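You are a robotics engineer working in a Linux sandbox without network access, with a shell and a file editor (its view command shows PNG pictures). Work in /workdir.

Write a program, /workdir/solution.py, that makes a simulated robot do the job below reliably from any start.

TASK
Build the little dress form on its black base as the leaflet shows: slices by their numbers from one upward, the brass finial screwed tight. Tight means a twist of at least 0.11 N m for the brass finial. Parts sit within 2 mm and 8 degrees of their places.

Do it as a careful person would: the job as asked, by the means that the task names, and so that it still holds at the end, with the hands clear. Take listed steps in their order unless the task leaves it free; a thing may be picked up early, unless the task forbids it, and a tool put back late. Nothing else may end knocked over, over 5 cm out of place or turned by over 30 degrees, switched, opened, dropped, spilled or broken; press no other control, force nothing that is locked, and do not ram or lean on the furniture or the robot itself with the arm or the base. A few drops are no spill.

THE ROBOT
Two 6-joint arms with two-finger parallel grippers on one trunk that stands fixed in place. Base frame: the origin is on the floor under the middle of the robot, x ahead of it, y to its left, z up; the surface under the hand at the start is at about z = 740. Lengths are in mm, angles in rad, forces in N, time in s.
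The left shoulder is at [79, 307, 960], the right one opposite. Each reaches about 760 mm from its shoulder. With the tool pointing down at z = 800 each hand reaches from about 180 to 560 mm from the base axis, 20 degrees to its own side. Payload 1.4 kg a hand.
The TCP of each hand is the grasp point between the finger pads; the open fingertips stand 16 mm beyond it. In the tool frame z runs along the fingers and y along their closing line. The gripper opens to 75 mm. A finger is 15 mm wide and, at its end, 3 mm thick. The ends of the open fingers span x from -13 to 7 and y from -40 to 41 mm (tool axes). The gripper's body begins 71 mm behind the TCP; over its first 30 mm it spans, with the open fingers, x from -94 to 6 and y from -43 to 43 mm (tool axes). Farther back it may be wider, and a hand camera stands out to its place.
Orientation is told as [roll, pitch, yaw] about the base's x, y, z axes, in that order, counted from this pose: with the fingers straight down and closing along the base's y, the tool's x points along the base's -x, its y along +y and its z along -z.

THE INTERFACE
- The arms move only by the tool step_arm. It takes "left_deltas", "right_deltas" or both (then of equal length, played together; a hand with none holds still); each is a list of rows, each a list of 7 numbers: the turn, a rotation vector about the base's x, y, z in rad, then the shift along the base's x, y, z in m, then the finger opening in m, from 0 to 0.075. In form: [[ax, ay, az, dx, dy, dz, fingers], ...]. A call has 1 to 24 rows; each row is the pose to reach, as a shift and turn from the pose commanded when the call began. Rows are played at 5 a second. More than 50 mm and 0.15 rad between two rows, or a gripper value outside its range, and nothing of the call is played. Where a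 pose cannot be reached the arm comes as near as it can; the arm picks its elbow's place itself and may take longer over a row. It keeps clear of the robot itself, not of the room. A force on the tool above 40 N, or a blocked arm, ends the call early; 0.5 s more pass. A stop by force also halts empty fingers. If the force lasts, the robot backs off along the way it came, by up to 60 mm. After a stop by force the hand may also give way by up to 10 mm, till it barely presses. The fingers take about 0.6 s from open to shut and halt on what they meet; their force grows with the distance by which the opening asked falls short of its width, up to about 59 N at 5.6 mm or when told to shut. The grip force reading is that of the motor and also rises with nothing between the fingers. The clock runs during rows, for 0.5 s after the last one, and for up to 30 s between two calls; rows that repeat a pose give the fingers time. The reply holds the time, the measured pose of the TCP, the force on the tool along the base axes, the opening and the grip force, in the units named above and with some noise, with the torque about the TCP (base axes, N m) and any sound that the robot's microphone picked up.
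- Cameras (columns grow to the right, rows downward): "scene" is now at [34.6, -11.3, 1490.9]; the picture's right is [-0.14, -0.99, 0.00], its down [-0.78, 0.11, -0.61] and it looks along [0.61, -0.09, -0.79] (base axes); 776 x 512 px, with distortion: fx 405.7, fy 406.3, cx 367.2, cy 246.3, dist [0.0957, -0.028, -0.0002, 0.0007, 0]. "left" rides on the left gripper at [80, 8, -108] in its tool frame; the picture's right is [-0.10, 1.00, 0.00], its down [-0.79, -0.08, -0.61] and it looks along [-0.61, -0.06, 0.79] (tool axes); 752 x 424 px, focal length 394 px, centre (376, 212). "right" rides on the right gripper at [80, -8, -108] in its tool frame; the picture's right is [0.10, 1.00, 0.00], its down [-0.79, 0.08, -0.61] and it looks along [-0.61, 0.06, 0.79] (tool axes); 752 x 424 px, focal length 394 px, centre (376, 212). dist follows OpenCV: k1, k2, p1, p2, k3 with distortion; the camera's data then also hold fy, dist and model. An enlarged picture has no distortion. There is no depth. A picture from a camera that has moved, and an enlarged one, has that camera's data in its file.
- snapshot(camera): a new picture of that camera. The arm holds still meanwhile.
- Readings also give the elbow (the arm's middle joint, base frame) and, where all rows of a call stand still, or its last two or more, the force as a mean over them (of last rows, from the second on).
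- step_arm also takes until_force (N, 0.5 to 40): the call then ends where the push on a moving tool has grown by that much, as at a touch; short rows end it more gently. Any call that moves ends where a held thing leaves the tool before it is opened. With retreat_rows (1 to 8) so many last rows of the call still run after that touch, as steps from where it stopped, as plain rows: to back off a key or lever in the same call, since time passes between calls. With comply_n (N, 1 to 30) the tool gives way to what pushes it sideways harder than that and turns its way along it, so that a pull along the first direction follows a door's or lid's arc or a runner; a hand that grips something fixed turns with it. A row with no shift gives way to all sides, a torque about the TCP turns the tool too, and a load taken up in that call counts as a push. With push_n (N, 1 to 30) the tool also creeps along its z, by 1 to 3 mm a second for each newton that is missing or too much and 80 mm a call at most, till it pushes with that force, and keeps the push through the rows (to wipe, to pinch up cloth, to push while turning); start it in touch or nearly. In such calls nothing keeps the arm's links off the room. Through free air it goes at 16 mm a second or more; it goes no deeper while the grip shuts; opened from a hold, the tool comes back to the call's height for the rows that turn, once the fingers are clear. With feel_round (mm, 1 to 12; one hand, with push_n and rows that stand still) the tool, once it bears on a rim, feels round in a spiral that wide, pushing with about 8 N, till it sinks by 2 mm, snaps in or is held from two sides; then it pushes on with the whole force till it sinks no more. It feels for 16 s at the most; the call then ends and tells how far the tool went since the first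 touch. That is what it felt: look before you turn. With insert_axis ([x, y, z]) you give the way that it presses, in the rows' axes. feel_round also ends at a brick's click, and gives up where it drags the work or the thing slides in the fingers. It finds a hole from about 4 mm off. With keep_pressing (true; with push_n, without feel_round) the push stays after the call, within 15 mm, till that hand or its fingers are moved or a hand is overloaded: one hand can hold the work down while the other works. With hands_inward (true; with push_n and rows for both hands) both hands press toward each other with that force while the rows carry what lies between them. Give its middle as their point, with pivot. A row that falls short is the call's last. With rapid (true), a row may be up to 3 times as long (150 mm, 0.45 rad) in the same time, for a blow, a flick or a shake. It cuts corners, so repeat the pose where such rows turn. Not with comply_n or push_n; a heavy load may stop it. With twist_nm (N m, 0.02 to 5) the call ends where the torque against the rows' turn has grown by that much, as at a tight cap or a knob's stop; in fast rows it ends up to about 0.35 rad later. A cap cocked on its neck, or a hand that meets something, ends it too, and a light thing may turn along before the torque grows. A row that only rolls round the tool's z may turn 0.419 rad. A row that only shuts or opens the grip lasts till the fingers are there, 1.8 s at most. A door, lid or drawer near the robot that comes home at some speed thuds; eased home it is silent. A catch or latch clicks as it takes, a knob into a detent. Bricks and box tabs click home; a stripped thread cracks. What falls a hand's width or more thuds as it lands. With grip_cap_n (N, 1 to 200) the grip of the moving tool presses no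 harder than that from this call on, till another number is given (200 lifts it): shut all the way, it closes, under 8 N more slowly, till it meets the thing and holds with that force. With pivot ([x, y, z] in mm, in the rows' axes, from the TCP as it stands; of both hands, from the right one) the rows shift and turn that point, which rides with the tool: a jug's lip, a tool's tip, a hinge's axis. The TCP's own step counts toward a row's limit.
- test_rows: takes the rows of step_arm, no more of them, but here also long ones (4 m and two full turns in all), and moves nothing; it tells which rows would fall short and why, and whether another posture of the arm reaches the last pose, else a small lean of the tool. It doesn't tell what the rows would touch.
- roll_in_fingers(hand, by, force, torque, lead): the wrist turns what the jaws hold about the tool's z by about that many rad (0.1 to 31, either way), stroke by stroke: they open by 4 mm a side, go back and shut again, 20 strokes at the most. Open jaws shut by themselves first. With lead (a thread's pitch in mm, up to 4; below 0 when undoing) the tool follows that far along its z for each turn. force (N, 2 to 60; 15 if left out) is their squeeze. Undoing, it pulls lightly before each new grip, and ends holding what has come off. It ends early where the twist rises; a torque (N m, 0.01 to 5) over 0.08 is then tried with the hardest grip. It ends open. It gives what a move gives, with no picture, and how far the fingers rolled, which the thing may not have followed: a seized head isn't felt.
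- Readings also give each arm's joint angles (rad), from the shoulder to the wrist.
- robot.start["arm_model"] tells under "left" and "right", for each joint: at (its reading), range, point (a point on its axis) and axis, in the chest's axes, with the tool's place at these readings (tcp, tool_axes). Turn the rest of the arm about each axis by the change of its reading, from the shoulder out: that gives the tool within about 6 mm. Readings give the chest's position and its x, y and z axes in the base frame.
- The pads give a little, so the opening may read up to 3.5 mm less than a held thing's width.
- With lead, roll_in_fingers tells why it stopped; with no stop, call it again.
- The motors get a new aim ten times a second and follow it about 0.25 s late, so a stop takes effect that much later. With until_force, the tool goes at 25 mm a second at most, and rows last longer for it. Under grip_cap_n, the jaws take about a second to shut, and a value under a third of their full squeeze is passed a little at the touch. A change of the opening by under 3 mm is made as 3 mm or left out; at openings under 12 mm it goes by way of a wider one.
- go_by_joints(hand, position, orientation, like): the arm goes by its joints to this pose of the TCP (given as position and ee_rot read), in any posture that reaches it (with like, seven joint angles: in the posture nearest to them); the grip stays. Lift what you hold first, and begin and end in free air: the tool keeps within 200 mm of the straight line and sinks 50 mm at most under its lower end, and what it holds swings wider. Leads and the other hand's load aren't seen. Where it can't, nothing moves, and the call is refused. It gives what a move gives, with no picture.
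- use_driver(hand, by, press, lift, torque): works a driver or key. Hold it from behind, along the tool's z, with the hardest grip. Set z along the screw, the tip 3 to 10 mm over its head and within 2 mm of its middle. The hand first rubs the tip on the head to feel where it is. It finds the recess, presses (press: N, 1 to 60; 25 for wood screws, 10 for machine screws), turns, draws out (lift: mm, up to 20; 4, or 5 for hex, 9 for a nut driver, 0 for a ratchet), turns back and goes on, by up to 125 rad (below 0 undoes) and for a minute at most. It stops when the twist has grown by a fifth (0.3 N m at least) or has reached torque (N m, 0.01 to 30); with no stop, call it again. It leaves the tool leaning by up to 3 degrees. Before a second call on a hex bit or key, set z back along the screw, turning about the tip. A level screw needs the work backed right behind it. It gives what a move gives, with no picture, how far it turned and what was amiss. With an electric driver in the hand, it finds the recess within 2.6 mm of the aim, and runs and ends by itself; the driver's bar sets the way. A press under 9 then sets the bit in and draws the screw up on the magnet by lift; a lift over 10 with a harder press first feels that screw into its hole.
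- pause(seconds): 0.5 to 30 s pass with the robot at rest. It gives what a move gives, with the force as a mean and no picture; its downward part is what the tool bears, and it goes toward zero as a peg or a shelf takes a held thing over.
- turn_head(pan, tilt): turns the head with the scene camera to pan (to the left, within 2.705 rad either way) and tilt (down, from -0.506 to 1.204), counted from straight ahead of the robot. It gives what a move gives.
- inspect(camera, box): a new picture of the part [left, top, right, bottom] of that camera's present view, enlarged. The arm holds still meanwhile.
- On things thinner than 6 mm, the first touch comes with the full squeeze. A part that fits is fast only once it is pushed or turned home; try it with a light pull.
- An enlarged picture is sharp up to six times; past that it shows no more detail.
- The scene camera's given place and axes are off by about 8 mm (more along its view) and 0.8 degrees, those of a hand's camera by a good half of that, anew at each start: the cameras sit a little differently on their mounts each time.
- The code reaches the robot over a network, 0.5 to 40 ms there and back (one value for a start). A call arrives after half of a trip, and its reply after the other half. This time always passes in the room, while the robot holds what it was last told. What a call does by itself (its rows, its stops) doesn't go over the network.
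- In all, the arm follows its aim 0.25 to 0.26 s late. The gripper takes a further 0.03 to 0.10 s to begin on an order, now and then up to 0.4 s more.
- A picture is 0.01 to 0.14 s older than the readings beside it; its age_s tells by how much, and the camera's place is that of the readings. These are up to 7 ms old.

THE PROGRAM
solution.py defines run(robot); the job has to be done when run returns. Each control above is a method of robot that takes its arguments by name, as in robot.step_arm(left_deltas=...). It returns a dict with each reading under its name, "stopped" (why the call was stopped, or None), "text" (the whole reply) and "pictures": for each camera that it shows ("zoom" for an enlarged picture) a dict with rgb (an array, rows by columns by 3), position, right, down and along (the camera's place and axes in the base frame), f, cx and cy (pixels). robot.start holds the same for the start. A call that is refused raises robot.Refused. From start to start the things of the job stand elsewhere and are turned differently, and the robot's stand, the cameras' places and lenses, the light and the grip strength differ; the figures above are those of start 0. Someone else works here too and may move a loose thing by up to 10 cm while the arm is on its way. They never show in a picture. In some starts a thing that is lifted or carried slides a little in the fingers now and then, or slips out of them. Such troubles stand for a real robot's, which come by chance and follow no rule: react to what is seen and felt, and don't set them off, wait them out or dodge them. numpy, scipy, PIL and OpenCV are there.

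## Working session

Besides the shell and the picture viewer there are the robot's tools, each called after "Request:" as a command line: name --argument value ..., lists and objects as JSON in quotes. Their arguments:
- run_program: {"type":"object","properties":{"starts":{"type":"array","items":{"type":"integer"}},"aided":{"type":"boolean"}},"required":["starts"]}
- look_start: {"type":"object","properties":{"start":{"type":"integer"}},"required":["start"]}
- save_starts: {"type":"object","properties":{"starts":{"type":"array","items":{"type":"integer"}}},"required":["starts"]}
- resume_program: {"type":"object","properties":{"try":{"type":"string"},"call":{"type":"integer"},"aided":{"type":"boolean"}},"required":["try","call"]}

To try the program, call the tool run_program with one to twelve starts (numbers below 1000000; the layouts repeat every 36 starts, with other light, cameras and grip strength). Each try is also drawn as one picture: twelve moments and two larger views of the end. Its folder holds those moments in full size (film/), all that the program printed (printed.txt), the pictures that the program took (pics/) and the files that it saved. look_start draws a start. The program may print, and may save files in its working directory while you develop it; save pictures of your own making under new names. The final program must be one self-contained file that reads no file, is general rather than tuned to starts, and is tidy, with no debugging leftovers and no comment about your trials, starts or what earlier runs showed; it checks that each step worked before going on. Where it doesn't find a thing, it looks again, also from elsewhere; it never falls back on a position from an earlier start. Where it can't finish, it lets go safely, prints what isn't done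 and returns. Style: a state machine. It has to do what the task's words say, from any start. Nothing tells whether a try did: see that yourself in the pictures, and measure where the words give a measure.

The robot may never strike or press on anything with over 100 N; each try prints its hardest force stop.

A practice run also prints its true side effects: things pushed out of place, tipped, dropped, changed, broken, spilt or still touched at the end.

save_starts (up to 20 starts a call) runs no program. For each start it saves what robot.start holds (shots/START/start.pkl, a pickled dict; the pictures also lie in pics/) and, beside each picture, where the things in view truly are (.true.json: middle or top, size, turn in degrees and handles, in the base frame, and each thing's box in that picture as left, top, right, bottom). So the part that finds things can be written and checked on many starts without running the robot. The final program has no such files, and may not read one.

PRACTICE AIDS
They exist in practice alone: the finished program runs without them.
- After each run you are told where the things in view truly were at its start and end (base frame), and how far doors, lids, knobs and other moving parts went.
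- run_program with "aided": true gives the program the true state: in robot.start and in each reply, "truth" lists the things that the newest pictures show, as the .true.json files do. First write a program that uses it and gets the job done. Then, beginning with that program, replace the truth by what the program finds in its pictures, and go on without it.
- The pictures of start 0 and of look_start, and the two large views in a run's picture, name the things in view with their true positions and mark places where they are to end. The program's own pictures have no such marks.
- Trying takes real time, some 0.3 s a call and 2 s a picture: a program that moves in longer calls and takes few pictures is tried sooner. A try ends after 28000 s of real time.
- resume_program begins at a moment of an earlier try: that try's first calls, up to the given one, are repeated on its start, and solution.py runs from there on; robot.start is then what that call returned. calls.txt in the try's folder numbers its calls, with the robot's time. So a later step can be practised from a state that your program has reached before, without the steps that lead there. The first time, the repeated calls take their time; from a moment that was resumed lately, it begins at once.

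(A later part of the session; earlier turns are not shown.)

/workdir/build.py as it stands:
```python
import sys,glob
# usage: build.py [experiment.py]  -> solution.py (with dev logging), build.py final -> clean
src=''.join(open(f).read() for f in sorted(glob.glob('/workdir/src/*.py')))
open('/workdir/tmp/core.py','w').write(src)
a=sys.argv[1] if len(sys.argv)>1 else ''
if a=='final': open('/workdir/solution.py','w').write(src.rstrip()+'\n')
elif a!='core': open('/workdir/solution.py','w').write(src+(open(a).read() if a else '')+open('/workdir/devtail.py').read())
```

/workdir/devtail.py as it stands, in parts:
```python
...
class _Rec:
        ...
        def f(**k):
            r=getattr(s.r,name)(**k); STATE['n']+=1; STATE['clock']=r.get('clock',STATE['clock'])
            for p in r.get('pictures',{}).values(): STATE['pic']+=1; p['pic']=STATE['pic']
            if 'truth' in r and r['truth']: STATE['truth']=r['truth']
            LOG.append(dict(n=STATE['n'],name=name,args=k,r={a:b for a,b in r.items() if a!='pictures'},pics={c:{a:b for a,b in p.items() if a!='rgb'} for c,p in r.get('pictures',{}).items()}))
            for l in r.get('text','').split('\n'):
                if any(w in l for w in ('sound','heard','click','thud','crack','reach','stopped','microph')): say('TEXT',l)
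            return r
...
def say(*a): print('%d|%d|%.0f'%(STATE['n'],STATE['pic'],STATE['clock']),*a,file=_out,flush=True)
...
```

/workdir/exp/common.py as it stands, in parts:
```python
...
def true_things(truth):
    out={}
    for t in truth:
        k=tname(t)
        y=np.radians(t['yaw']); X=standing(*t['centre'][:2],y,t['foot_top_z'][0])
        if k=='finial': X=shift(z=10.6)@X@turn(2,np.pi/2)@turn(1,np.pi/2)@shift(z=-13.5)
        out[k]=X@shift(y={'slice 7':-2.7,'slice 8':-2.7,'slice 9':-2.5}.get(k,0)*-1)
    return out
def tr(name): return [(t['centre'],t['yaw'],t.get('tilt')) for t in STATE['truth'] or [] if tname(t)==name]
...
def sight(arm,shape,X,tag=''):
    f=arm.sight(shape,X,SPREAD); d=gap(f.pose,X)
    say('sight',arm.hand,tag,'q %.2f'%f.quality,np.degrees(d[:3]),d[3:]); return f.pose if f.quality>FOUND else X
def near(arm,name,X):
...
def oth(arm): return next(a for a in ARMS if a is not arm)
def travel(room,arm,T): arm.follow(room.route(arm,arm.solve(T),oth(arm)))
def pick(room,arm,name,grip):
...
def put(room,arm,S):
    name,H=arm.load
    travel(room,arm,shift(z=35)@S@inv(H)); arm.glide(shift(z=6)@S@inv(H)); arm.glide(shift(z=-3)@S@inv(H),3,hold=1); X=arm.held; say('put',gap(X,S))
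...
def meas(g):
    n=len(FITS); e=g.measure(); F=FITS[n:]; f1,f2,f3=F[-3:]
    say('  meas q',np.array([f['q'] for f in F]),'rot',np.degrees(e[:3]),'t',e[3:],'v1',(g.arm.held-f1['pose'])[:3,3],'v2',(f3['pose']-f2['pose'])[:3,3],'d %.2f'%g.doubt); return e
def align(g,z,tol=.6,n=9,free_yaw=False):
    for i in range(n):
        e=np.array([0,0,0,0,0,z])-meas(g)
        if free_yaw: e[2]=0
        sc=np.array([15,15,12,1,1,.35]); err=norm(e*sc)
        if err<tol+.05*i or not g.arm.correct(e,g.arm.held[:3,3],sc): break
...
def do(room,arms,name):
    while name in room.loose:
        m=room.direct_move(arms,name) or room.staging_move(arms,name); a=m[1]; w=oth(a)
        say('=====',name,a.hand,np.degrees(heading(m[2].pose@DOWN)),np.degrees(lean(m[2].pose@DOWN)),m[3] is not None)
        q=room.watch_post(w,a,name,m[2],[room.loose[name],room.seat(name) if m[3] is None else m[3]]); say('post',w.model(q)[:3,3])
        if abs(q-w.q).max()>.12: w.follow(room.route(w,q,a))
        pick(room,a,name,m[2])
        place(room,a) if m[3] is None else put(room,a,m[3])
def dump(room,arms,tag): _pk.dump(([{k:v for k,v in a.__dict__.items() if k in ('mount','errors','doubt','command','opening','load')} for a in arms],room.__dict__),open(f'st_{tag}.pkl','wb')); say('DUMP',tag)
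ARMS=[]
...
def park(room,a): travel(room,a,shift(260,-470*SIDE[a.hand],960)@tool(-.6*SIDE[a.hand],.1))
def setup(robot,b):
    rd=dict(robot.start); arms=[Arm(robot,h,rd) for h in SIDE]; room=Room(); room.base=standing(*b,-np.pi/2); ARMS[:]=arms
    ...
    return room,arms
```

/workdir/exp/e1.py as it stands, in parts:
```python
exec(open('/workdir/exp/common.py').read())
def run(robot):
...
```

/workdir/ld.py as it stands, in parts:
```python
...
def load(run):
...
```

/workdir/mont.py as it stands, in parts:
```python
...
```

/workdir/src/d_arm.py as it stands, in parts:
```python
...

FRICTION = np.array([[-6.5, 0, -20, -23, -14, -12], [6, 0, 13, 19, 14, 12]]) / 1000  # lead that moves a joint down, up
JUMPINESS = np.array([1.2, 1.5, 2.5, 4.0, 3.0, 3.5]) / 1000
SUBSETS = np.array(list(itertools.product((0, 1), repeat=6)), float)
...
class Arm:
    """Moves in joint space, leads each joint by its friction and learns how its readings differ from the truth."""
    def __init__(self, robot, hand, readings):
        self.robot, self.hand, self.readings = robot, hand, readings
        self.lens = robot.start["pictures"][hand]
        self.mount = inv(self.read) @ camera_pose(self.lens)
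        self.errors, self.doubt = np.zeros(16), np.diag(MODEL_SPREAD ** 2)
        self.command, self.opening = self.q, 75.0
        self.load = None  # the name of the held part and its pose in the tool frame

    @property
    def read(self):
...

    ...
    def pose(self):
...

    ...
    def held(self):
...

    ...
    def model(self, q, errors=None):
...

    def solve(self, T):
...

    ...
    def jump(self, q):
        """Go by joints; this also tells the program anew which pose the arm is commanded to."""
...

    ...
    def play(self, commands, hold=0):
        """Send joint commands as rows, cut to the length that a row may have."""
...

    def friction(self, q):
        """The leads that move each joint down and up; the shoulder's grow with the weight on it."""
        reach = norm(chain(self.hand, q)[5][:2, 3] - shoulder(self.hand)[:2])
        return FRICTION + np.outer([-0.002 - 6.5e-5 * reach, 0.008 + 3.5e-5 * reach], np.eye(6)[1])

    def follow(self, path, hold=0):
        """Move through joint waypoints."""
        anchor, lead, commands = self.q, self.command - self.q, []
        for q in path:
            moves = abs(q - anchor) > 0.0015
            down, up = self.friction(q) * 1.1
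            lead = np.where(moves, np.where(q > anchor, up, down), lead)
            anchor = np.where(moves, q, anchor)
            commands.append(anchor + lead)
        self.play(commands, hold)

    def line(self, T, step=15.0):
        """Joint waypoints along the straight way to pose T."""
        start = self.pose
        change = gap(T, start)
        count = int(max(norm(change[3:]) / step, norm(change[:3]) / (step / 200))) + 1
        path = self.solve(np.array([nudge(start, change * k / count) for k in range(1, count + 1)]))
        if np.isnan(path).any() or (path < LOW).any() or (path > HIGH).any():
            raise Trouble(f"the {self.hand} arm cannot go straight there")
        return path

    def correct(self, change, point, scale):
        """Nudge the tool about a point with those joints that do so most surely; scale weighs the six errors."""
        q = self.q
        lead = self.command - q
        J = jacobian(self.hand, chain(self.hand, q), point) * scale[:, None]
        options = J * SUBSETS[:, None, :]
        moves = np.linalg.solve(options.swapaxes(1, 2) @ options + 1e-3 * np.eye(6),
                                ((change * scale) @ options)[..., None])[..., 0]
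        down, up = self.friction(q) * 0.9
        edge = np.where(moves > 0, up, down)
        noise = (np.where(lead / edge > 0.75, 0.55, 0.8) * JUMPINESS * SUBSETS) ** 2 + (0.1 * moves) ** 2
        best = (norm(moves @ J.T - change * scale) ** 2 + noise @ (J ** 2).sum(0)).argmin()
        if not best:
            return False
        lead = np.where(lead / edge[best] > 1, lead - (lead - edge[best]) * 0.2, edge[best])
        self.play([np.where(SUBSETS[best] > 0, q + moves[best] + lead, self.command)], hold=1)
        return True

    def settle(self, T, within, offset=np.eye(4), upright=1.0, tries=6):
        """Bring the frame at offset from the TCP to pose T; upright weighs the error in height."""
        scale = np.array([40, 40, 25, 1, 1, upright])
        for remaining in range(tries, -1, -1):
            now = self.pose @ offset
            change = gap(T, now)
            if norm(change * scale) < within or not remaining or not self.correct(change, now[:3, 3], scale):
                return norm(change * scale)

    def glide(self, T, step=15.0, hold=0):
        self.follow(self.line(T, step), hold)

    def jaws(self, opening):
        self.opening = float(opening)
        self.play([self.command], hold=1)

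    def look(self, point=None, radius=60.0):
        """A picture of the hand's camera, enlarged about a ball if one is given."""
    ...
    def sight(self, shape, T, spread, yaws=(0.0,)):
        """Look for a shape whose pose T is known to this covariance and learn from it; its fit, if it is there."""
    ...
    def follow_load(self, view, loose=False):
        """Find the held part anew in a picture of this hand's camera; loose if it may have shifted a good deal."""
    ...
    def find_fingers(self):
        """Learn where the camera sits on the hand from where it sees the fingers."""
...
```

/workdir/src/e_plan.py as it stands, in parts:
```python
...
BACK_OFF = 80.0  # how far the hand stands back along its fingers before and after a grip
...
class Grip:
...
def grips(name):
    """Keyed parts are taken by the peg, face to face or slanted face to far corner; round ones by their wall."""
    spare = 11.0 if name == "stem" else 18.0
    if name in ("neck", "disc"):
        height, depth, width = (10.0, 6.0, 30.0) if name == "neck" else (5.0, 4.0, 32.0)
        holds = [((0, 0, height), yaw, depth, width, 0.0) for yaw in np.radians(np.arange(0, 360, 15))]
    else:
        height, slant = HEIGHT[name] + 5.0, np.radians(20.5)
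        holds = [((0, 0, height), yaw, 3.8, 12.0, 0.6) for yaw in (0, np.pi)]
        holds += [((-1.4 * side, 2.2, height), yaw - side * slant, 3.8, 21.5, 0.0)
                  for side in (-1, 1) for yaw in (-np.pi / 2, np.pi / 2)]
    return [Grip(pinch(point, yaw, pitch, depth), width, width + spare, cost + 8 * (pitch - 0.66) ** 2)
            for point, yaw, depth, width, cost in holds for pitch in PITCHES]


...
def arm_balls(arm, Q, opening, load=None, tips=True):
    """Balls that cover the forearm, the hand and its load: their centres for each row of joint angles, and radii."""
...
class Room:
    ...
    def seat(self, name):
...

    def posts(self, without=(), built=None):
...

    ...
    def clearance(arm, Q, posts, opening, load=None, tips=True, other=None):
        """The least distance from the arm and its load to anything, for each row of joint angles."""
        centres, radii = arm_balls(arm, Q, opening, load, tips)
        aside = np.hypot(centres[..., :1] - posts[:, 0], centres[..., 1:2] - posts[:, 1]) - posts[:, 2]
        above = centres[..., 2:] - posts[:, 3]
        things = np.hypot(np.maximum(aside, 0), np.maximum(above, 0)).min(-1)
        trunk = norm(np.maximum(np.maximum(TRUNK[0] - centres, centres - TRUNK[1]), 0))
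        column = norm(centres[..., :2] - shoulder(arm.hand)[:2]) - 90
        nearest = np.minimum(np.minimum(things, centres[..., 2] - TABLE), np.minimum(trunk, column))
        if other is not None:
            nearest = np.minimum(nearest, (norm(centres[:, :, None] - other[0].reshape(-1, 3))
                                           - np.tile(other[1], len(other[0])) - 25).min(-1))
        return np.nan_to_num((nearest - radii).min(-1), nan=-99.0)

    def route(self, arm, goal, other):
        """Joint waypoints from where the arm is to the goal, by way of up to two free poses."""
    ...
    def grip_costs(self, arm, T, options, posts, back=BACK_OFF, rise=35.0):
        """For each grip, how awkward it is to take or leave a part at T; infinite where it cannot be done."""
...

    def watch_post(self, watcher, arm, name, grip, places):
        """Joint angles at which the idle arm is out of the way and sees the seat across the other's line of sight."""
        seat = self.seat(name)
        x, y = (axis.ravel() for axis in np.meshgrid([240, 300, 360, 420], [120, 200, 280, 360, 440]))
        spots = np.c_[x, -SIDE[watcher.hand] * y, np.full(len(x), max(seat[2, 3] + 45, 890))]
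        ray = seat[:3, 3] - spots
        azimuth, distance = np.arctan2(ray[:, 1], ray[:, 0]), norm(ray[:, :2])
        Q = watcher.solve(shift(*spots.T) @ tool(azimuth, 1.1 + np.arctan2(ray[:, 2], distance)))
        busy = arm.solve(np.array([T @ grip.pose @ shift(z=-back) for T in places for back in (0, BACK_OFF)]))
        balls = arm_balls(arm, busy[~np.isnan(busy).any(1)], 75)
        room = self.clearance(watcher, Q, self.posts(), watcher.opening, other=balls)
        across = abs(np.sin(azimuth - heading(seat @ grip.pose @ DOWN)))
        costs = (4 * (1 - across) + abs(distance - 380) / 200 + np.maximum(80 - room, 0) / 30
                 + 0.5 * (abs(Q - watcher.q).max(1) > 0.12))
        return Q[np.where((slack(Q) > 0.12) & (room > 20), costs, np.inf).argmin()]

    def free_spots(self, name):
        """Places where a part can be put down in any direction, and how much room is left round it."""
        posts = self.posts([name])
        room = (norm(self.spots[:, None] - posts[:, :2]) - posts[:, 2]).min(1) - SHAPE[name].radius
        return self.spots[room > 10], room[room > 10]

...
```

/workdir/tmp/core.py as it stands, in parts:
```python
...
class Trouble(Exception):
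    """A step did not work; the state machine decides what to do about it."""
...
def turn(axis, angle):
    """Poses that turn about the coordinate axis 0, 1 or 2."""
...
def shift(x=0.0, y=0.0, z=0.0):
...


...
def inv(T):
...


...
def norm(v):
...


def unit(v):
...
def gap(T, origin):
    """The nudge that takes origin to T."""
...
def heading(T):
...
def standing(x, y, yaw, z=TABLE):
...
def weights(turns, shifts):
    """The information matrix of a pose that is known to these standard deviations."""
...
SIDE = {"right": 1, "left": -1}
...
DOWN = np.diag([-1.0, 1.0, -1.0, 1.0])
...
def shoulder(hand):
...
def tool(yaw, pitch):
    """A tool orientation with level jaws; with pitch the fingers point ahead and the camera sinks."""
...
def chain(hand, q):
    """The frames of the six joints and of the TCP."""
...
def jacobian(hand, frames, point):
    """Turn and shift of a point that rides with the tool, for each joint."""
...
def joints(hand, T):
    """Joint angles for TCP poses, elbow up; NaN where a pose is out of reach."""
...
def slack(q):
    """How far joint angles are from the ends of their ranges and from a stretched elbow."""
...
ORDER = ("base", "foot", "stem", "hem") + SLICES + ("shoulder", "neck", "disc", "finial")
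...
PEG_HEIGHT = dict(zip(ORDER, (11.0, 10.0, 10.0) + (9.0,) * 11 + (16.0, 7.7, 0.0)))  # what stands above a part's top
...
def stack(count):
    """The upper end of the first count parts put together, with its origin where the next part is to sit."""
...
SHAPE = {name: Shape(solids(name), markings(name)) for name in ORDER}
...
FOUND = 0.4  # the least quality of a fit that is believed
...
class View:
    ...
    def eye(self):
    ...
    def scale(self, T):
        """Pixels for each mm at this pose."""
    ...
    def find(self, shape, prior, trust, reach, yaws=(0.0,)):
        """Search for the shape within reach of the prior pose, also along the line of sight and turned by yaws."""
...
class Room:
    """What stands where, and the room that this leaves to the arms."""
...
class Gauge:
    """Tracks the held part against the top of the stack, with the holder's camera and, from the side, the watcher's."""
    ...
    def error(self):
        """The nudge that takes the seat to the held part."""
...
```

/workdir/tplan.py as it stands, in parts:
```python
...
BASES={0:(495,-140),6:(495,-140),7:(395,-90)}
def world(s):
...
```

```bash
cd /workdir && paste <(cut -d' ' -f2- runs/012_start0/dev.txt | tr -d '.') <(cut -d' ' -f4- runs/012_start7/dev.txt| tr -d '.') | sed 's/  */ /g; s/others/o/g'
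```

```text
3 22 [9 9 9 9 9] o 30	[7 7 7 8 8] o 30
3 -22 [ 1 1 1 -1 -3] o 20	[-3 -2 -2 -1 -4] o 20
3 26 [1 0 1 1 1] o 10	[2 2 2 2 2] o 30
3 -26 [-3 -3 -6 -5 -5] o 20	[ -8 -15 -15 -15 -14] o 30
3 30 [-1 2 2 1 1] o 10	[7 8 8 8 8] o 20
3 -30 [-4 -3 -3 -4 -4] o 30	[ -6 -9 -8 -8 -11] o 20
3 34 [2 2 2 2 2] o 10	[ 6 9 9 10 10] o 20
3 -34 [-2 -2 -5 -4 -4] o 30	[-12 -22 -22 -22 -22] o 30
3 40 [ 8 11 11 12 12] o 30	[10 12 12 12 12] o 20
3 -40 [-10 -13 -13 -12 -12] o 20	[-13 -15 -15 -16 -16] o 10
3 48 [16 19 19 20 20] o 20	[21 27 27 24 24] o 30
3 -48 [-13 -18 -18 -17 -17] o 20	[-23 -32 -31 -31 -31] o 20
2 16 [0 1 1 2 1] o 30	[3 2 3 4 4] o 40
2 -16 [-1 -3 -2 -3 -4] o 20	[-1 -2 0 -1 -1] o 10
2 20 [2 2 3 1 2] o 40	[1 5 3 4 4] o 20
2 -20 [-0 -3 -4 -3 -4] o 10	[-2 -0 -1 -3 -2] o 10
2 24 [ 9 10 10 11 9] o 20	[ 9 10 8 9 10] o 40
2 -24 [-2 -3 -4 -6 -4] o 30	[-16 -14 -15 -16 -17] o 30
2 28 [3 6 6 6 7] o 30	[2 0 2 3 3] o 20
2 -28 [ -3 -9 -8 -9 -10] o 20	[-5 -8 -6 -8 -9] o 20
2 34 [11 12 12 13 11] o 20	[16 15 16 17 15] o 50
2 -34 [-10 -11 -12 -12 -12] o 20	[ -6 -9 -11 -12 -11] o 30
1 26 [2 2 2 2 2] o 10	[ 0 0 -0 0 2] o 30
1 -26 [-2 -2 -2 -2 -2] o 40	[-3 -5 -6 -6 -6] o 40
1 30 [3 3 4 4 4] o 30	[5 7 7 7 7] o 40
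1 -30 [-2 -3 -3 -3 -2] o 10	[-4 -6 -5 -6 -6] o 20
1 36 [14 14 14 14 14] o 20	[4 8 7 8 8] o 40
1 -36 [-7 -9 -9 -9 -9] o 40	[-16 -17 -17 -18 -18] o 30
1 42 [17 20 21 21 21] o 30	[17 17 18 18 18] o 30
1 -42 [-13 -13 -13 -15 -15] o 20	[-16 -17 -19 -19 -19] o 40
real 89 cpu 1	cpu 1
```

```bash
cd /workdir
python3 - <<'E'
p='/workdir/src/d_arm.py'; s=open(p).read()
a=s.index('    def friction(self, q):'); b=s.index('    def line(self')
s=s[:a]+'''    def friction(self, q):
        """The leads at which each joint stops going down and going up; the shoulder's grow with the weight on it."""
        reach = norm(chain(self.hand, q)[5][:2, 3] - shoulder(self.hand)[:2])
        return self.grit * (FRICTION + np.outer([-0.002 - 6.5e-5 * reach, 0.008 + 3.5e-5 * reach], np.eye(6)[1]))

    def arrive(self, commands, goal, free=True):
        """Play commands, let the joints creep in, then slacken them so that none slips on; free if nothing is touched."""
        before, edges = self.q, self.friction(goal)
        self.play(list(commands) + [commands[-1]] * 2 + [goal + edges.mean(0)])
        lead, moved = commands[-1] - self.q, self.q - before
        pushed = np.array([lead < edges[0] / 2, lead > edges[1] / 2])
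        self.stuck = np.where(pushed, lead, np.where(abs(moved) > 0.003, 0, self.stuck))
        if free:
            slid = pushed & (abs(moved) > 0.004)
            self.grit = np.clip(self.grit * np.where(slid, 0.8 + 0.2 * lead / edges, 1), 0.6, 2.2)

    def follow(self, path, exact=False, free=True):
        """Move through joint waypoints."""
        anchor, lead, commands = self.q, self.command - self.q, []
        for q in path:
            moves = abs(q - anchor) > 0.0015
            down, up = self.friction(q)
            lead = np.where(moves, np.where(q > anchor, up, down), lead)
            anchor = np.where(moves, q, anchor)
            commands.append(anchor + lead)
        self.stuck = np.zeros((2, 6))
        if exact:
            self.arrive(commands, anchor, free)
        else:
            self.play(commands)

'''+s[b:]
a=s.index('    def correct(self'); b=s.index('    def jaws(self')
s=s[:a]+'''    def correct(self, change, point, scale):
        """Nudge the tool about a point with those joints that do so most surely; scale weighs the six errors."""
        q = self.q
        J = jacobian(self.hand, chain(self.hand, q), point) * scale[:, None]
        options = J * SUBSETS[:, None, :]
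        moves = np.linalg.solve(options.swapaxes(1, 2) @ options + 1e-3 * np.eye(6),
                                ((change * scale) @ options)[..., None])[..., 0]
        edges = self.friction(q)
        edge, stuck = (np.where(moves > 0, pair[1], pair[0]) for pair in (edges, self.stuck))
        lead = np.sign(moves) * np.maximum(abs(BOLD * edge + moves), abs(stuck + 0.5 * moves) + 0.001)
        likely = (moves + 0.7 * (lead - BOLD * edge - moves)) * SUBSETS
        noise = (SURE * JUMPINESS * SUBSETS) ** 2 + (0.1 * moves) ** 2
        best = (norm(likely @ J.T - change * scale) ** 2 + noise @ (J ** 2).sum(0))[1:].argmin() + 1
        self.arrive([q + np.where(SUBSETS[best] > 0, lead[best], edges.mean(0))], q + likely[best])

    def settle(self, T, within, offset=np.eye(4), scale=(30, 30, 25, 1, 1, 1), tries=8):
        """Bring the frame at offset from the TCP to pose T as the joints read it; returns the weighted error."""
        for tried in range(tries + 1):
            now = self.pose @ offset
            change = gap(T, now)
            if norm(change * scale) < within * (1 + 0.06 * tried) or tried == tries:
                return norm(change * scale)
            self.correct(change, now[:3, 3], np.array(scale, float))

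    def glide(self, T, step=15.0, exact=False, free=True):
        self.follow(self.line(T, step), exact, free)

'''+s[b:]
s=s.replace("        self.command, self.opening = self.q, 75.0\n","        self.command, self.opening = self.q, 75.0\n        self.grit, self.stuck = np.ones((2, 6)), np.zeros((2, 6))  # friction as learnt; leads that moved nothing\n")
s=s.replace("JUMPINESS =","BOLD, SURE = 0.9, 0.7\nJUMPINESS =")
s=s.replace("[[-6.5, 0, -20, -23, -14, -12], [6, 0, 13, 19, 14, 12]]","[[-7, 0, -22, -25, -14, -12], [6, 0, 15, 22, 14, 12]]")
open(p,'w').write(s)
E
cat > exp/e2.py <<'E'
def run(robot):
    global BOLD,SURE
    rd=dict(robot.start); rng=np.random.default_rng(0); off=shift(-14,0,18); sc=np.array([18,18,15,1,1,.35])
    for h,T0 in (('right',shift(480,-200,900)@tool(.35,.66)),('left',shift(480,-60,900)@tool(-.36,.85))):
      a=Arm(robot,h,rd); a.jump(joints(h,T0))
      for BOLD,SURE in ((.9,.7),(.7,.7),(.9,.3)):
        N=[];E0=[];Z=[];W=[]
        for k in range(8):
            T=shift(*rng.normal(0,12,3))@T0; a.glide(T@shift(z=-25)); a.glide(T,10,exact=True); G=T@off; errs=[]
            for i in range(12):
                e=gap(G,a.pose@off); errs.append(norm(e*sc))
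                if i: Z.append(e[5])
                if errs[-1]<.75: break
                a.correct(e,(a.pose@off)[:3,3],sc)
            N.append(len(errs)-1); E0.append(errs[0]); W+=errs[1:]
        say(h,BOLD,SURE,'n',N,'e0',np.round(E0,1),'zmax %.1f'%max(Z),'med %.2f p90 %.2f'%(np.median(W),np.percentile(W,90)))
      say(a.grit)
      a.jump(joints(h,shift(300,-400*SIDE[h],950)@tool(0,.3)))
E
python3 build.py exp/e2.py
```

```text
(no output)
```

Request:
run_program --starts '[0]' --aided true

```text
start 0: the program ran to its end; ended at 260 s after 190 calls; force stops 0; side effects: none; picture: runs/013_start0/film.png
truly, at the start (base frame, mm): bun foot middle [355.0, 180.0, 754.0], turned 77.0 degrees; turned stem middle [620.0, -130.0, 762.0], turned 95.0 degrees; hem plate middle [651.0, -12.0, 751.0], turned -91.0 degrees; form slice middle [466.0, -406.0, 753.0], turned -106.0 degrees; form slice middle [369.0, -82.0, 753.0], turned -100.0 degrees; form slice middle [365.0, -382.0, 753.0], turned -70.0 degrees; form slice middle [595.0, 202.0, 753.0], turned 13.0 degrees; form slice middle [478.0, -263.0, 753.0], turned -94.0 degrees; form slice middle [569.0, 67.0, 753.0], turned -72.0 degrees; form slice middle [707.0, -431.0, 753.0], turned -52.0 degrees; form slice middle [465.0, 22.0, 753.0], turned -75.0 degrees; form slice middle [366.0, -201.0, 753.0], turned -61.0 degrees; shoulder piece middle [432.0, 330.0, 753.0], turned 111.0 degrees; form neck middle [544.0, -349.0, 757.0], turned 169.0 degrees; neck disc middle [564.0, -6.0, 744.0], turned -88.0 degrees; brass finial middle [414.0, -568.0, 750.0], turned 67.0 degrees
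truly, at the end (base frame, mm): bun foot middle [355.0, 180.0, 754.0], turned 77.0 degrees; turned stem middle [620.0, -130.0, 762.0], turned 95.0 degrees; hem plate middle [651.0, -12.0, 751.0], turned -91.0 degrees; form slice middle [466.0, -406.0, 753.0], turned -106.0 degrees; form slice middle [369.0, -82.0, 753.0], turned -100.0 degrees; form slice middle [365.0, -382.0, 753.0], turned -70.0 degrees; form slice middle [595.0, 202.0, 753.0], turned 13.0 degrees; form slice middle [478.0, -263.0, 753.0], turned -94.0 degrees; form slice middle [569.0, 67.0, 753.0], turned -72.0 degrees; form slice middle [707.0, -431.0, 753.0], turned -52.0 degrees; form slice middle [465.0, 22.0, 753.0], turned -75.0 degrees; form slice middle [366.0, -201.0, 753.0], turned -61.0 degrees; shoulder piece middle [432.0, 330.0, 753.0], turned 111.0 degrees; form neck middle [544.0, -349.0, 757.0], turned 169.0 degrees; neck disc middle [564.0, -6.0, 744.0], turned -88.0 degrees; brass finial middle [414.0, -568.0, 750.0], turned 67.0 degrees
```

```bash
cd /workdir && cat runs/013_start0/dev.txt | cut -c1-200
```

```text
51|0|68 right 0.9 0.7 n [8, 7, 3, 6, 0, 1, 5, 4] e0 [2.1 1.7 1.1 1.2 0.7 1.6 1.  1.4] zmax 1.3 med 1.22 p90 1.70
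92|0|124 right 0.7 0.7 n [5, 0, 1, 11, 1, 3, 3, 0] e0 [1.6 0.6 1.  0.9 0.8 1.  1.1 0.7] zmax 0.3 med 1.04 p90 1.52
116|0|157 right 0.9 0.3 n [0, 0, 0, 1, 3, 4, 0, 0] e0 [0.6 0.7 0.6 0.9 1.3 1.  0.4 0.3] zmax -0.2 med 0.79 p90 1.53
116|0|157 [[1.   1.   1.1  1.19 1.05 1.05]
 [1.56 1.14 1.   0.99 1.02 1.05]]
144|0|196 left 0.9 0.7 n [2, 1, 2, 0, 0, 1, 4, 0] e0 [1.3 1.3 1.7 0.7 0.4 1.  0.8 0.5] zmax 0.3 med 0.74 p90 1.26
166|0|227 left 0.7 0.7 n [2, 0, 0, 1, 0, 0, 3, 0] e0 [1.2 0.6 0.5 1.  0.5 0.6 1.3 0.4] zmax 0.8 med 0.91 p90 1.29
189|0|259 left 0.9 0.3 n [0, 2, 1, 2, 0, 0, 2, 0] e0 [0.6 1.  1.  0.8 0.7 0.1 0.8 0.5] zmax 0.5 med 0.69 p90 1.04
189|0|259 [[1.02 1.   1.19 0.87 1.42 1.28]
 [1.   1.14 1.   0.98 1.   1.23]]
190|0|260 real 125 cpu 2
```

```bash
cd /workdir
python3 - <<'E'
p='/workdir/src/d_arm.py'; s=open(p).read()
s=s.replace("BOLD, SURE = 0.9, 0.7\n","").replace("np.array([1.2, 1.5, 2.5, 4.0, 3.0, 3.5]) / 1000","np.array([0.5, 0.6, 1.0, 1.6, 1.2, 1.4]) / 1000")
s=s.replace("BOLD * edge","0.9 * edge").replace("SURE * JUMPINESS","JUMPINESS")
open(p,'w').write(s)
p='/workdir/src/e_plan.py'; s=open(p).read()
s=s.replace('''    spare = 11.0 if name == "stem" else 18.0
''','''    spare = 11.0 if name == "stem" else 18.0
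    if name == "finial":
        return [Grip(shift(z=8.5) @ tool(0, pitch) @ shift(z=-10.5), 21.8, 21.8 + spare, 2 * (pitch - 1.25) ** 2)
                for pitch in np.radians([62, 70, 78, 88, 100, 112, 124, 134])]
''')
s=s.replace('''        column = norm(centres[..., :2] - shoulder(arm.hand)[:2]) - 90
''','''        column = np.hypot(norm(centres[..., :2] - shoulder(arm.hand)[:2]), np.maximum(centres[..., 2] - 980, 0)) - 90
''')
a=s.index('    def watch_post('); b=s.index('    def free_spots(')
s=s[:a]+'''    def watch_post(self, watcher, arm, T):
        """Joint angles at which the idle arm sees a seat across the line of sight of the tool that works at T."""
        grid = np.meshgrid([240, 300, 360, 420], [120, 200, 280, 360, 440], [-0.5, -0.25, 0, 0.25, 0.5])
        x, y, askew = (axis.ravel() for axis in grid)
        spots = np.c_[x, -SIDE[watcher.hand] * y, np.full(len(x), max(T[2, 3] + 10, 890))]
        ray = T[:3, 3] - [0, 0, 25] - spots
        Q = watcher.solve(shift(*spots.T) @ tool(np.arctan2(ray[:, 1], ray[:, 0]) + askew,
                                                1.1 + np.arctan2(ray[:, 2], norm(ray[:, :2]))))
        Q = np.concatenate([Q, [watcher.q]])
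        cameras = watcher.model(Q) @ watcher.mount
        ray = T[:3, 3] - [0, 0, 25] - cameras[:, :3, 3]
        local = (ray[:, None] @ cameras[:, :3, :3])[:, 0] / norm(ray)[:, None]
        framed = (abs(local[:, 0]) < 0.56) & (local[:, 1] < -0.05) & (local[:, 1] > -0.33) & (local[:, 2] > 0)
        balls = arm_balls(arm, arm.solve(np.array([T, T @ shift(z=-40), shift(z=40) @ T])), 40)
        room = self.clearance(watcher, Q, self.posts(), watcher.opening, other=balls)
        across = abs(np.sin(np.arctan2(ray[:, 1], ray[:, 0]) - heading(T @ DOWN)))
        costs = (4 * (1 - across) + abs(norm(ray) - 400) / 200 + np.maximum(70 - room, 0) / 30 + abs(local[:, 0])
                 + 3 * abs(ray[:, 2]) / norm(ray) + 0.8 * (norm(Q - watcher.q) > 0))
        costs = np.where(framed & (slack(Q) > 0.1) & (room > 15), costs, np.inf)
        if not np.isfinite(costs).any():
            raise Trouble("no place from which to watch the seat")
        return Q[costs.argmin()]

    def showing(self, arm, watcher):
        """Joint angles that turn the underside of the held part towards the watcher's camera."""
        camera = watcher.pose @ watcher.mount
        Q = np.random.default_rng(0).uniform([-0.5, -0.5, 0.8, -1.3, 0.4, -1.8], [1.3, 1.0, 2.4, 1.3, 2.7, 1.8], (60000, 6))
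        part = inv(camera) @ chain(arm.hand, Q)[-1] @ arm.load[1]
        ray = unit(part[:, :3, 3])
        costs = (6 * (1 - (ray * part[:, :3, 2]).sum(1)) + abs(norm(part[:, :3, 3]) - 300) / 200 + norm(Q - arm.q) / 2)
        index = np.nonzero((abs(ray[:, 0]) < 0.55) & (ray[:, 1] < -0.05) & (ray[:, 1] > -0.35) & (ray[:, 2] > 0))[0]
        index = index[np.argsort(costs[index])[:200]]
        room = self.clearance(arm, Q[index], self.posts(), arm.opening, arm.load,
                              other=arm_balls(watcher, watcher.q, watcher.opening))
        return Q[index[(room > 45).argmax()]]

'''+s[b:]
open(p,'w').write(s)
p='/workdir/exp/common.py'; s=open(p).read()
s=s.replace("hold=1","exact=True")
s=s.replace("arm.glide(shift(z=-3)@S@inv(H),3,exact=True)","arm.glide(shift(z=-2)@S@inv(H),3,True,False)")
a=s.index('def align('); b=s.index('def do(')
s=s[:a]+'''SC=np.array([18,18,15,1,1,.35])
def align(g,z,tol=.75,n=5):
    for i in range(n):
        e=np.array([0,0,0,0,0,z])-meas(g)
        if norm(e*SC)<tol+.08*i: break
        g.arm.settle(g.top@shift(z=z),tol*.85,g.arm.load[1],SC,5)
def approach(room,arm,B):
    name,H=arm.load; k=ORDER.index(name); peg=PEG_HEIGHT[ORDER[k-1]]; S=stack(k); S.name='stack%d'%k; w=oth(arm)
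    q=room.watch_post(w,arm,B@inv(H))
    if norm(q-w.q)>0: say('post',w.model(q)[:3,3]); w.follow(room.route(w,q,arm),True)
    side=sight(w,S,room.seat(name),'stack')
    T=B@shift(z=peg+28)@inv(H); travel(room,arm,shift(*(-20*unit(T[:3,2]*[1,1,0])))@T); arm.follow_load(arm.look(arm.held[:3,3],SHAPE[name].radius+8),True); L=sight(arm,S,room.seat(name),'stack')
    g=Gauge(arm,w,S,L,side); arm.glide(L@inv(room.seat(name))@B@shift(z=peg+3.5)@inv(arm.load[1]),10,True); return g,peg
def place(room,arm):
    name=arm.load[0]; g,peg=approach(room,arm,room.seat(name))
    for attempt in range(5):
        align(g,peg+2.5); e=g.error
        arm.glide(shift(*(np.array([0,0,peg-5])-e[3:]))@arm.pose,3,True,False); e=meas(g)
        if e[5]<peg-2: break
        say('STUCK'); arm.glide(shift(z=peg+3-e[5])@arm.pose,3,True)
    else: raise Trouble('stuck')
    arm.glide(shift(z=-1-e[5])@arm.pose,3,True,False); meas(g)
    arm.jaws(arm.width+14); arm.load=None
    arm.glide(shift(z=6)@arm.pose@shift(z=-30)); room.built+=1; S=stack(room.built); S.name='stack%d'%room.built
    sight(arm,S,room.seat(ORDER[room.built]),'placed'); say('TRUE',tr(name))
def make_room(room,a,Ts):
    w=oth(a); Q=a.solve(np.array([T@shift(z=-b) for T in Ts for b in (0,BACK_OFF)]))
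    if room.clearance(w,w.q,np.array([[0,0,0,0.]]),w.opening,other=arm_balls(a,Q,75))[0]<40: park(room,w)
'''+s[b:]
s=s.replace('''        q=room.watch_post(w,a,name,m[2],[room.loose[name],room.seat(name) if m[3] is None else m[3]]); say('post',w.model(q)[:3,3])
        if abs(q-w.q).max()>.12: w.follow(room.route(w,q,a))
''','''        make_room(room,a,[T@m[2].pose for T in (room.loose[name],room.seat(name) if m[3] is None else m[3])])
''')
s=s.replace("'command','opening','load')","'command','opening','load','grit')")
s=s.replace("say('  meas q',np.array([f['q'] for f in F]),'rot',np.degrees(e[:3]),'t',e[3:],'v1',(g.arm.held-f1['pose'])[:3,3],'v2',(f3['pose']-f2['pose'])[:3,3],'d %.2f'%g.doubt)","say(' m',*['%.0f'%(100*f['q']) for f in F],'r',*np.degrees(e[:3]).round(1),'t',*e[3:].round(1),'dv',*((g.arm.held-f1['pose'])[:3,3]-(f3['pose']-f2['pose'])[:3,3]).round(1))")
open(p,'w').write(s)
E
cat > exp/e3.py <<'E'
exec(open('/workdir/exp/common.py').read())
def run(robot):
    room,arms=setup(robot,(495,-140)); R,L=arms
    for a in arms:
        a.jump(joints(a.hand,shift(330,-330*SIDE[a.hand],900)@tool(0,.4))); m=a.mount; say(a.find_fingers(),gap(a.mount,m)[3:])
    L.follow(room.route(L,room.watch_post(L,R,room.seat('neck')@tool(.35,.7)),R))
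    for name in ('neck','finial'):
        X=room.loose[name]; G=grips(name)
        if name=='finial':
            R.opening=40; travel(room,R,shift(*X[:3,3]+[0,0,80])@tool(-.6,.3)); F=[R.look(X[:3,3],40).find(SHAPE[name],Y,weights(.05,4),10) for Y in (X,X@shift(z=27)@turn(0,np.pi))]
            say([f.quality for f in F]); X=room.loose[name]=X if F[0].quality>F[1].quality else X@shift(z=27)@turn(0,np.pi); say(X)
        c=room.grip_costs(R,X,G,room.posts([name])); say(name,c[np.isfinite(c)][:12]); g=G[c.argmin()]
        pick(room,R,name,g); R.follow(room.route(R,room.showing(R,L),L)); say(R.held); L.look(R.held[:3,3],30); put(room,R,X)
E
python3 build.py exp/e3.py
```

```text
(no output)
```

Request:
run_program --starts '[0]' --aided true

```text
start 0: the program ran to its end; ended at 2 s after 4 calls; force stops 0; side effects: none; picture: runs/014_start0/film.png
truly, at the start (base frame, mm): bun foot middle [355.0, 180.0, 754.0], turned 77.0 degrees; turned stem middle [620.0, -130.0, 762.0], turned 95.0 degrees; hem plate middle [651.0, -12.0, 751.0], turned -91.0 degrees; form slice middle [466.0, -406.0, 753.0], turned -106.0 degrees; form slice middle [369.0, -82.0, 753.0], turned -100.0 degrees; form slice middle [365.0, -382.0, 753.0], turned -70.0 degrees; form slice middle [595.0, 202.0, 753.0], turned 13.0 degrees; form slice middle [478.0, -263.0, 753.0], turned -94.0 degrees; form slice middle [569.0, 67.0, 753.0], turned -72.0 degrees; form slice middle [707.0, -431.0, 753.0], turned -52.0 degrees; form slice middle [465.0, 22.0, 753.0], turned -75.0 degrees; form slice middle [366.0, -201.0, 753.0], turned -61.0 degrees; shoulder piece middle [432.0, 330.0, 753.0], turned 111.0 degrees; form neck middle [544.0, -349.0, 757.0],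 turned 169.0 degrees; neck disc middle [564.0, -6.0, 744.0], turned -88.0 degrees; brass finial middle [414.0, -568.0, 750.0], turned 67.0 degrees
truly, at the end (base frame, mm): bun foot middle [355.0, 180.0, 754.0], turned 77.0 degrees; turned stem middle [620.0, -130.0, 762.0], turned 95.0 degrees; hem plate middle [651.0, -12.0, 751.0], turned -91.0 degrees; form slice middle [466.0, -406.0, 753.0], turned -106.0 degrees; form slice middle [369.0, -82.0, 753.0], turned -100.0 degrees; form slice middle [365.0, -382.0, 753.0], turned -70.0 degrees; form slice middle [595.0, 202.0, 753.0], turned 13.0 degrees; form slice middle [478.0, -263.0, 753.0], turned -94.0 degrees; form slice middle [569.0, 67.0, 753.0], turned -72.0 degrees; form slice middle [707.0, -431.0, 753.0], turned -52.0 degrees; form slice middle [465.0, 22.0, 753.0], turned -75.0 degrees; form slice middle [366.0, -201.0, 753.0], turned -61.0 degrees; shoulder piece middle [432.0, 330.0, 753.0], turned 111.0 degrees; form neck middle [544.0, -349.0, 757.0], turned 169.0 degrees; neck disc middle [564.0, -6.0, 744.0], turned -88.0 degrees; brass finial middle [414.0, -568.0, 750.0], turned 67.0 degrees
CRASH Traceback (most recent call last):
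  File "solution.py", line 1068, in run
    try: _run(_Rec(robot))
         ~~~~^^^^^^^^^^^^^
  File "solution.py", line 1023, in run
    L.follow(room.route(L,room.watch_post(L,R,room.seat('neck')@tool(.35,.7)),R))
                          ~~~~~~~~~~~~~~~^^^^^^^^^^^^^^^^^^^^^^^^^^^^^^^^^^^^
  File "solution.py", line 903, in watch_post
    raise Trouble("no place from which to watch the seat")
<run_path>.Trouble: no place from which to watch the seat
```

```bash
cd /workdir && cat runs/014_start0/dev.txt | cut -c1-160 | sed 's/  */ /g'
```

```text
2|1|1 True [-6.24 -3.57 4.67]
4|2|2 True [ 3.11 1.42 -2.88]
4|2|2 Traceback (most recent call last):
 File "solution.py", line 1068, in run
 try: _run(_Rec(robot))
 ~~~~^^^^^^^^^^^^^
 File "solution.py", line 1023, in run
 L.follow(room.route(L,room.watch_post(L,R,room.seat('neck')@tool(.35,.7)),R))
 ~~~~~~~~~~~~~~~^^^^^^^^^^^^^^^^^^^^^^^^^^^^^^^^^^^^
 File "solution.py", line 903, in watch_post
 raise Trouble("no place from which to watch the seat")
<run_path>.Trouble: no place from which to watch the seat

4|2|2 real 2 cpu 1
```

```bash
cd /workdir && sed -i "s/room.seat('neck')@tool(.35,.7)/room.seat('neck')@tool(1.9,.7)/" exp/e3.py && python3 build.py exp/e3.py && cat > tmp/t2.py <<'E'
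import sys; sys.path.insert(0,'/workdir')
from tplan import *
np.set_printoptions(precision=2,suppress=True)
for s in (0,7):
    R,W=world(s); W.pop('base',0); room=Room(); b=BASES[s]; room.base=standing(*b,-np.pi/2); room.loose=W
    room.fixtures=np.array([[b[0]+260,b[1]+y,10,990] for y in range(-140,200,20)],float)
    A=[Arm(R,h,dict(R.start)) for h in SIDE]
    for n in ('foot','slice 4','shoulder'):
      room.built=ORDER.index(n)
      for a,w,ys in ((A[0],A[1],(-20,20,90)),(A[1],A[0],(-90,-20))):
        for y in ys:
            T=shift(z=25)@room.seat(n)@tool(np.radians(y+90),.85 if a is A[1] else .7)
            if slack(a.solve(T))<.05: continue
            try: q=room.watch_post(w,a,T); C=w.model(q)@w.mount; r=T[:3,3]-C[:3,3]; print(s,n,a.hand,y,C[:3,3].round(),'az %.0f'%np.degrees(np.arctan2(r[1],r[0])))
            except Trouble: print(s,n,a.hand,y,'NONE')
    A[0].load='neck',inv(grips('neck')[2].pose); A[1].readings=dict(A[1].readings)
E
python3 tmp/t2.py
```

```text
0 foot right -20 [456. 245. 927.] az -84
0 foot right 20 [392. 247. 927.] az -75
0 foot right 90 [256. 200. 923.] az -55
0 foot left -90 [ 259. -351.  945.] az 42
0 foot left -20 [ 386. -483.  935.] az 72
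0 slice 4 right -20 [424. 255. 908.] az -80
0 slice 4 right 20 [391. 252. 908.] az -75
0 slice 4 right 90 [277. 226. 907.] az -59
0 slice 4 left -20 [ 296. -479.  909.] az 60
0 shoulder right -20 [ 424.  255. 1016.] az -80
0 shoulder right 20 [ 391.  252. 1016.] az -75
7 foot right -20 [440. 328. 924.] az -96
7 foot right 20 [256. 238. 936.] az -67
7 foot right 90 [256. 238. 936.] az -67
7 foot left -90 [ 205. -184. 1106.] az 26
7 foot left -20 [ 351. -488.  928.] az 84
7 slice 4 right -20 [440. 333. 908.] az -96
7 slice 4 right 20 [267. 330. 907.] az -73
7 slice 4 right 90 [267. 330. 907.] az -73
7 slice 4 left -90 [ 247. -403.  914.] az 65
7 slice 4 left -20 [ 317. -487.  909.] az 79
7 shoulder right -20 [ 444.  252. 1022.] az -98
7 shoulder right 20 [ 267.  330. 1015.] az -73
7 shoulder right 90 [ 223.  230. 1020.] az -62
7 shoulder left -90 [ 106. -119. 1029.] az 6
7 shoulder left -20 [ 287. -472. 1017.] az 74
```

Request:
run_program --starts '[0]' --aided true

```text
start 0: the program ran to its end; ended at 23 s after 18 calls; force stops 0; side effects: none; picture: runs/015_start0/film.png
truly, at the start (base frame, mm): bun foot middle [355.0, 180.0, 754.0], turned 77.0 degrees; turned stem middle [620.0, -130.0, 762.0], turned 95.0 degrees; hem plate middle [651.0, -12.0, 751.0], turned -91.0 degrees; form slice middle [466.0, -406.0, 753.0], turned -106.0 degrees; form slice middle [369.0, -82.0, 753.0], turned -100.0 degrees; form slice middle [365.0, -382.0, 753.0], turned -70.0 degrees; form slice middle [595.0, 202.0, 753.0], turned 13.0 degrees; form slice middle [478.0, -263.0, 753.0], turned -94.0 degrees; form slice middle [569.0, 67.0, 753.0], turned -72.0 degrees; form slice middle [707.0, -431.0, 753.0], turned -52.0 degrees; form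 slice middle [465.0, 22.0, 753.0], turned -75.0 degrees; form slice middle [366.0, -201.0, 753.0], turned -61.0 degrees; shoulder piece middle [432.0, 330.0, 753.0], turned 111.0 degrees; form neck middle [544.0, -349.0, 757.0], turned 169.0 degrees; neck disc middle [564.0, -6.0, 744.0], turned -88.0 degrees; brass finial middle [414.0, -568.0, 750.0], turned 67.0 degrees
truly, at the end (base frame, mm): bun foot middle [355.0, 180.0, 754.0], turned 77.0 degrees; turned stem middle [620.0, -130.0, 762.0], turned 95.0 degrees; hem plate middle [651.0, -12.0, 751.0], turned -91.0 degrees; form slice middle [466.0, -406.0, 753.0], turned -106.0 degrees; form slice middle [369.0, -82.0, 753.0], turned -100.0 degrees; form slice middle [365.0, -382.0, 753.0], turned -70.0 degrees; form slice middle [595.0, 202.0, 753.0], turned 13.0 degrees; form slice middle [478.0, -263.0, 753.0], turned -94.0 degrees; form slice middle [569.0, 67.0, 753.0], turned -72.0 degrees; form slice middle [707.0, -431.0, 753.0], turned -52.0 degrees; form slice middle [465.0, 22.0, 753.0], turned -75.0 degrees; form slice middle [366.0, -201.0, 753.0], turned -61.0 degrees; shoulder piece middle [432.0, 330.0, 753.0], turned 111.0 degrees; form neck middle [572.0, -301.0, 757.0], turned 153.0 degrees; neck disc middle [564.0, -6.0, 744.0], turned -88.0 degrees; brass finial middle [414.0, -568.0, 750.0], turned 67.0 degrees
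CRASH Traceback (most recent call last):
  File "solution.py", line 1068, in run
    try: _run(_Rec(robot))
         ~~~~^^^^^^^^^^^^^
  File "solution.py", line 1030, in run
    pick(room,R,name,g); R.follow(room.route(R,room.showing(R,L),L)); say(R.held); L.look(R.held[:3,3],30); put(room,R,X)
    ~~~~^^^^^^^^^^^^^^^
  File "<string>", line 29, in pick
  File "solution.py", line 699, in follow_load
    raise Trouble(f"the {name} has left the fingers")
<run_path>.Trouble: the neck has left the fingers
```

```bash
cd /workdir && cat runs/015_start0/dev.txt | cut -c1-160 | sed 's/  */ /g'
```

```text
2|1|1 True [-6.29 -3.58 4.68]
4|2|2 True [ 3.11 1.42 -2.88]
5|2|7 neck [1.15 0.23 0.04 0.58 0.23 0.04 0.5 0.41 0.25 0.66 0.54 0.44]
7|3|11 sight right neck q 0.81 [-0.01 0.1 0.06] [ 0.94 -0.3 0.17]
9|4|13 sight right neck q 0.08 [ 0.05 0. -0.02] [ 0.16 -0.08 0.1 ]
11|5|15 near neck q 0.09 [ 0. -0. -0.] [ 0.06 0.05 -0.03]
15|5|20 settle 1.1708134490831075 [0.2 0.89 0.6 ] 4
16|5|22 width 0.0
18|6|23 Traceback (most recent call last):
 File "solution.py", line 1068, in run
 try: _run(_Rec(robot))
 ~~~~^^^^^^^^^^^^^
 File "solution.py", line 1030, in run
 pick(room,R,name,g); R.follow(room.route(R,room.showing(R,L),L)); say(R.held); L.look(R.held[:3,3],30); put(room,R,X)
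 ~~~~^^^^^^^^^^^^^^^
 File "<string>", line 29, in pick
 File "solution.py", line 699, in follow_load
 raise Trouble(f"the {name} has left the fingers")
<run_path>.Trouble: the neck has left the fingers

18|6|23 real 14 cpu 2
```

```bash
cd /workdir && python3 show.py 015 3 4 5 6 s=.6; cat runs/015_start0/calls.txt | sed -n 5,12p | cut -c1-150
```

```text
5 6.8 s step_arm
6 11.2 s step_arm
7 11.2 s inspect
8 12.7 s step_arm
9 12.7 s inspect
10 14.8 s step_arm
11 14.9 s inspect
12 16.2 s step_arm
```

View /workdir/tmp/m1.png

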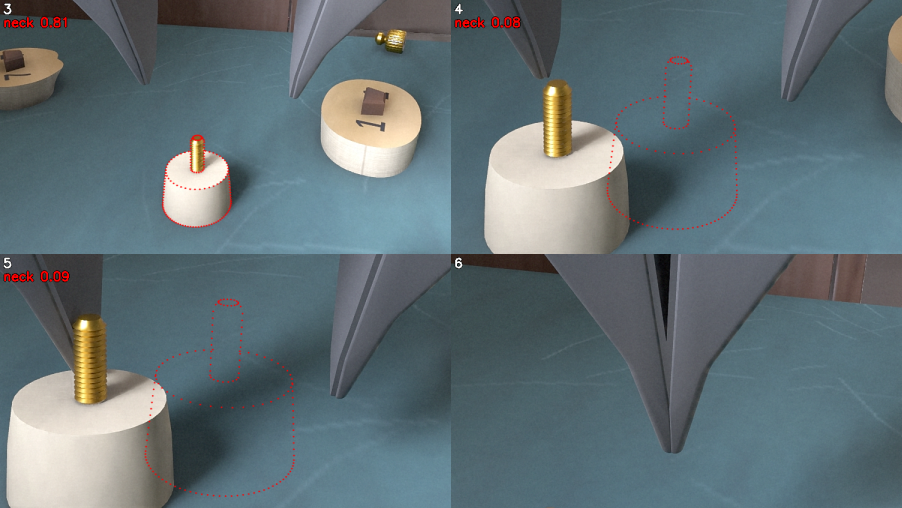

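```bash
cd /workdir
python3 - <<'E'
p='/workdir/exp/common.py'; s=open(p).read()
s=s.replace("return f.pose if f.quality>FOUND else X","\n    if f.quality<FOUND and tag in ORDER: raise Trouble('moved')\n    return f.pose if f.quality>FOUND else X").replace("d[3:]); \n","d[3:])\n")
s=s.replace("        pick(room,a,name,m[2])\n","        try: pick(room,a,name,m[2])\n        except Trouble as e:\n            if str(e)!='moved': raise\n            relook(room,a,name); continue\n")
s=s.replace("def do(","def relook(room,a,name): a.glide(shift(z=20)@a.pose@shift(z=-60)); a.look(); room.loose[name]=true_things(STATE['truth'])[name]; say('moved to',room.loose[name][:3,3])\ndef do(")
open(p,'w').write(s)
p='/workdir/exp/e3.py'; s=open(p).read()
s=s.replace("        pick(room,R,name,g); R.follow","""        try: pick(room,R,name,g)
        except Trouble: relook(room,R,name); X=room.loose[name]; pick(room,R,name,G[room.grip_costs(R,X,G,room.posts([name])).argmin()])
        R.follow""")
open(p,'w').write(s)
E
python3 build.py exp/e3.py; python3 -c "
import ast;ast.parse(open('/workdir/exp/common.py').read())"
```

```text
(no output)
```

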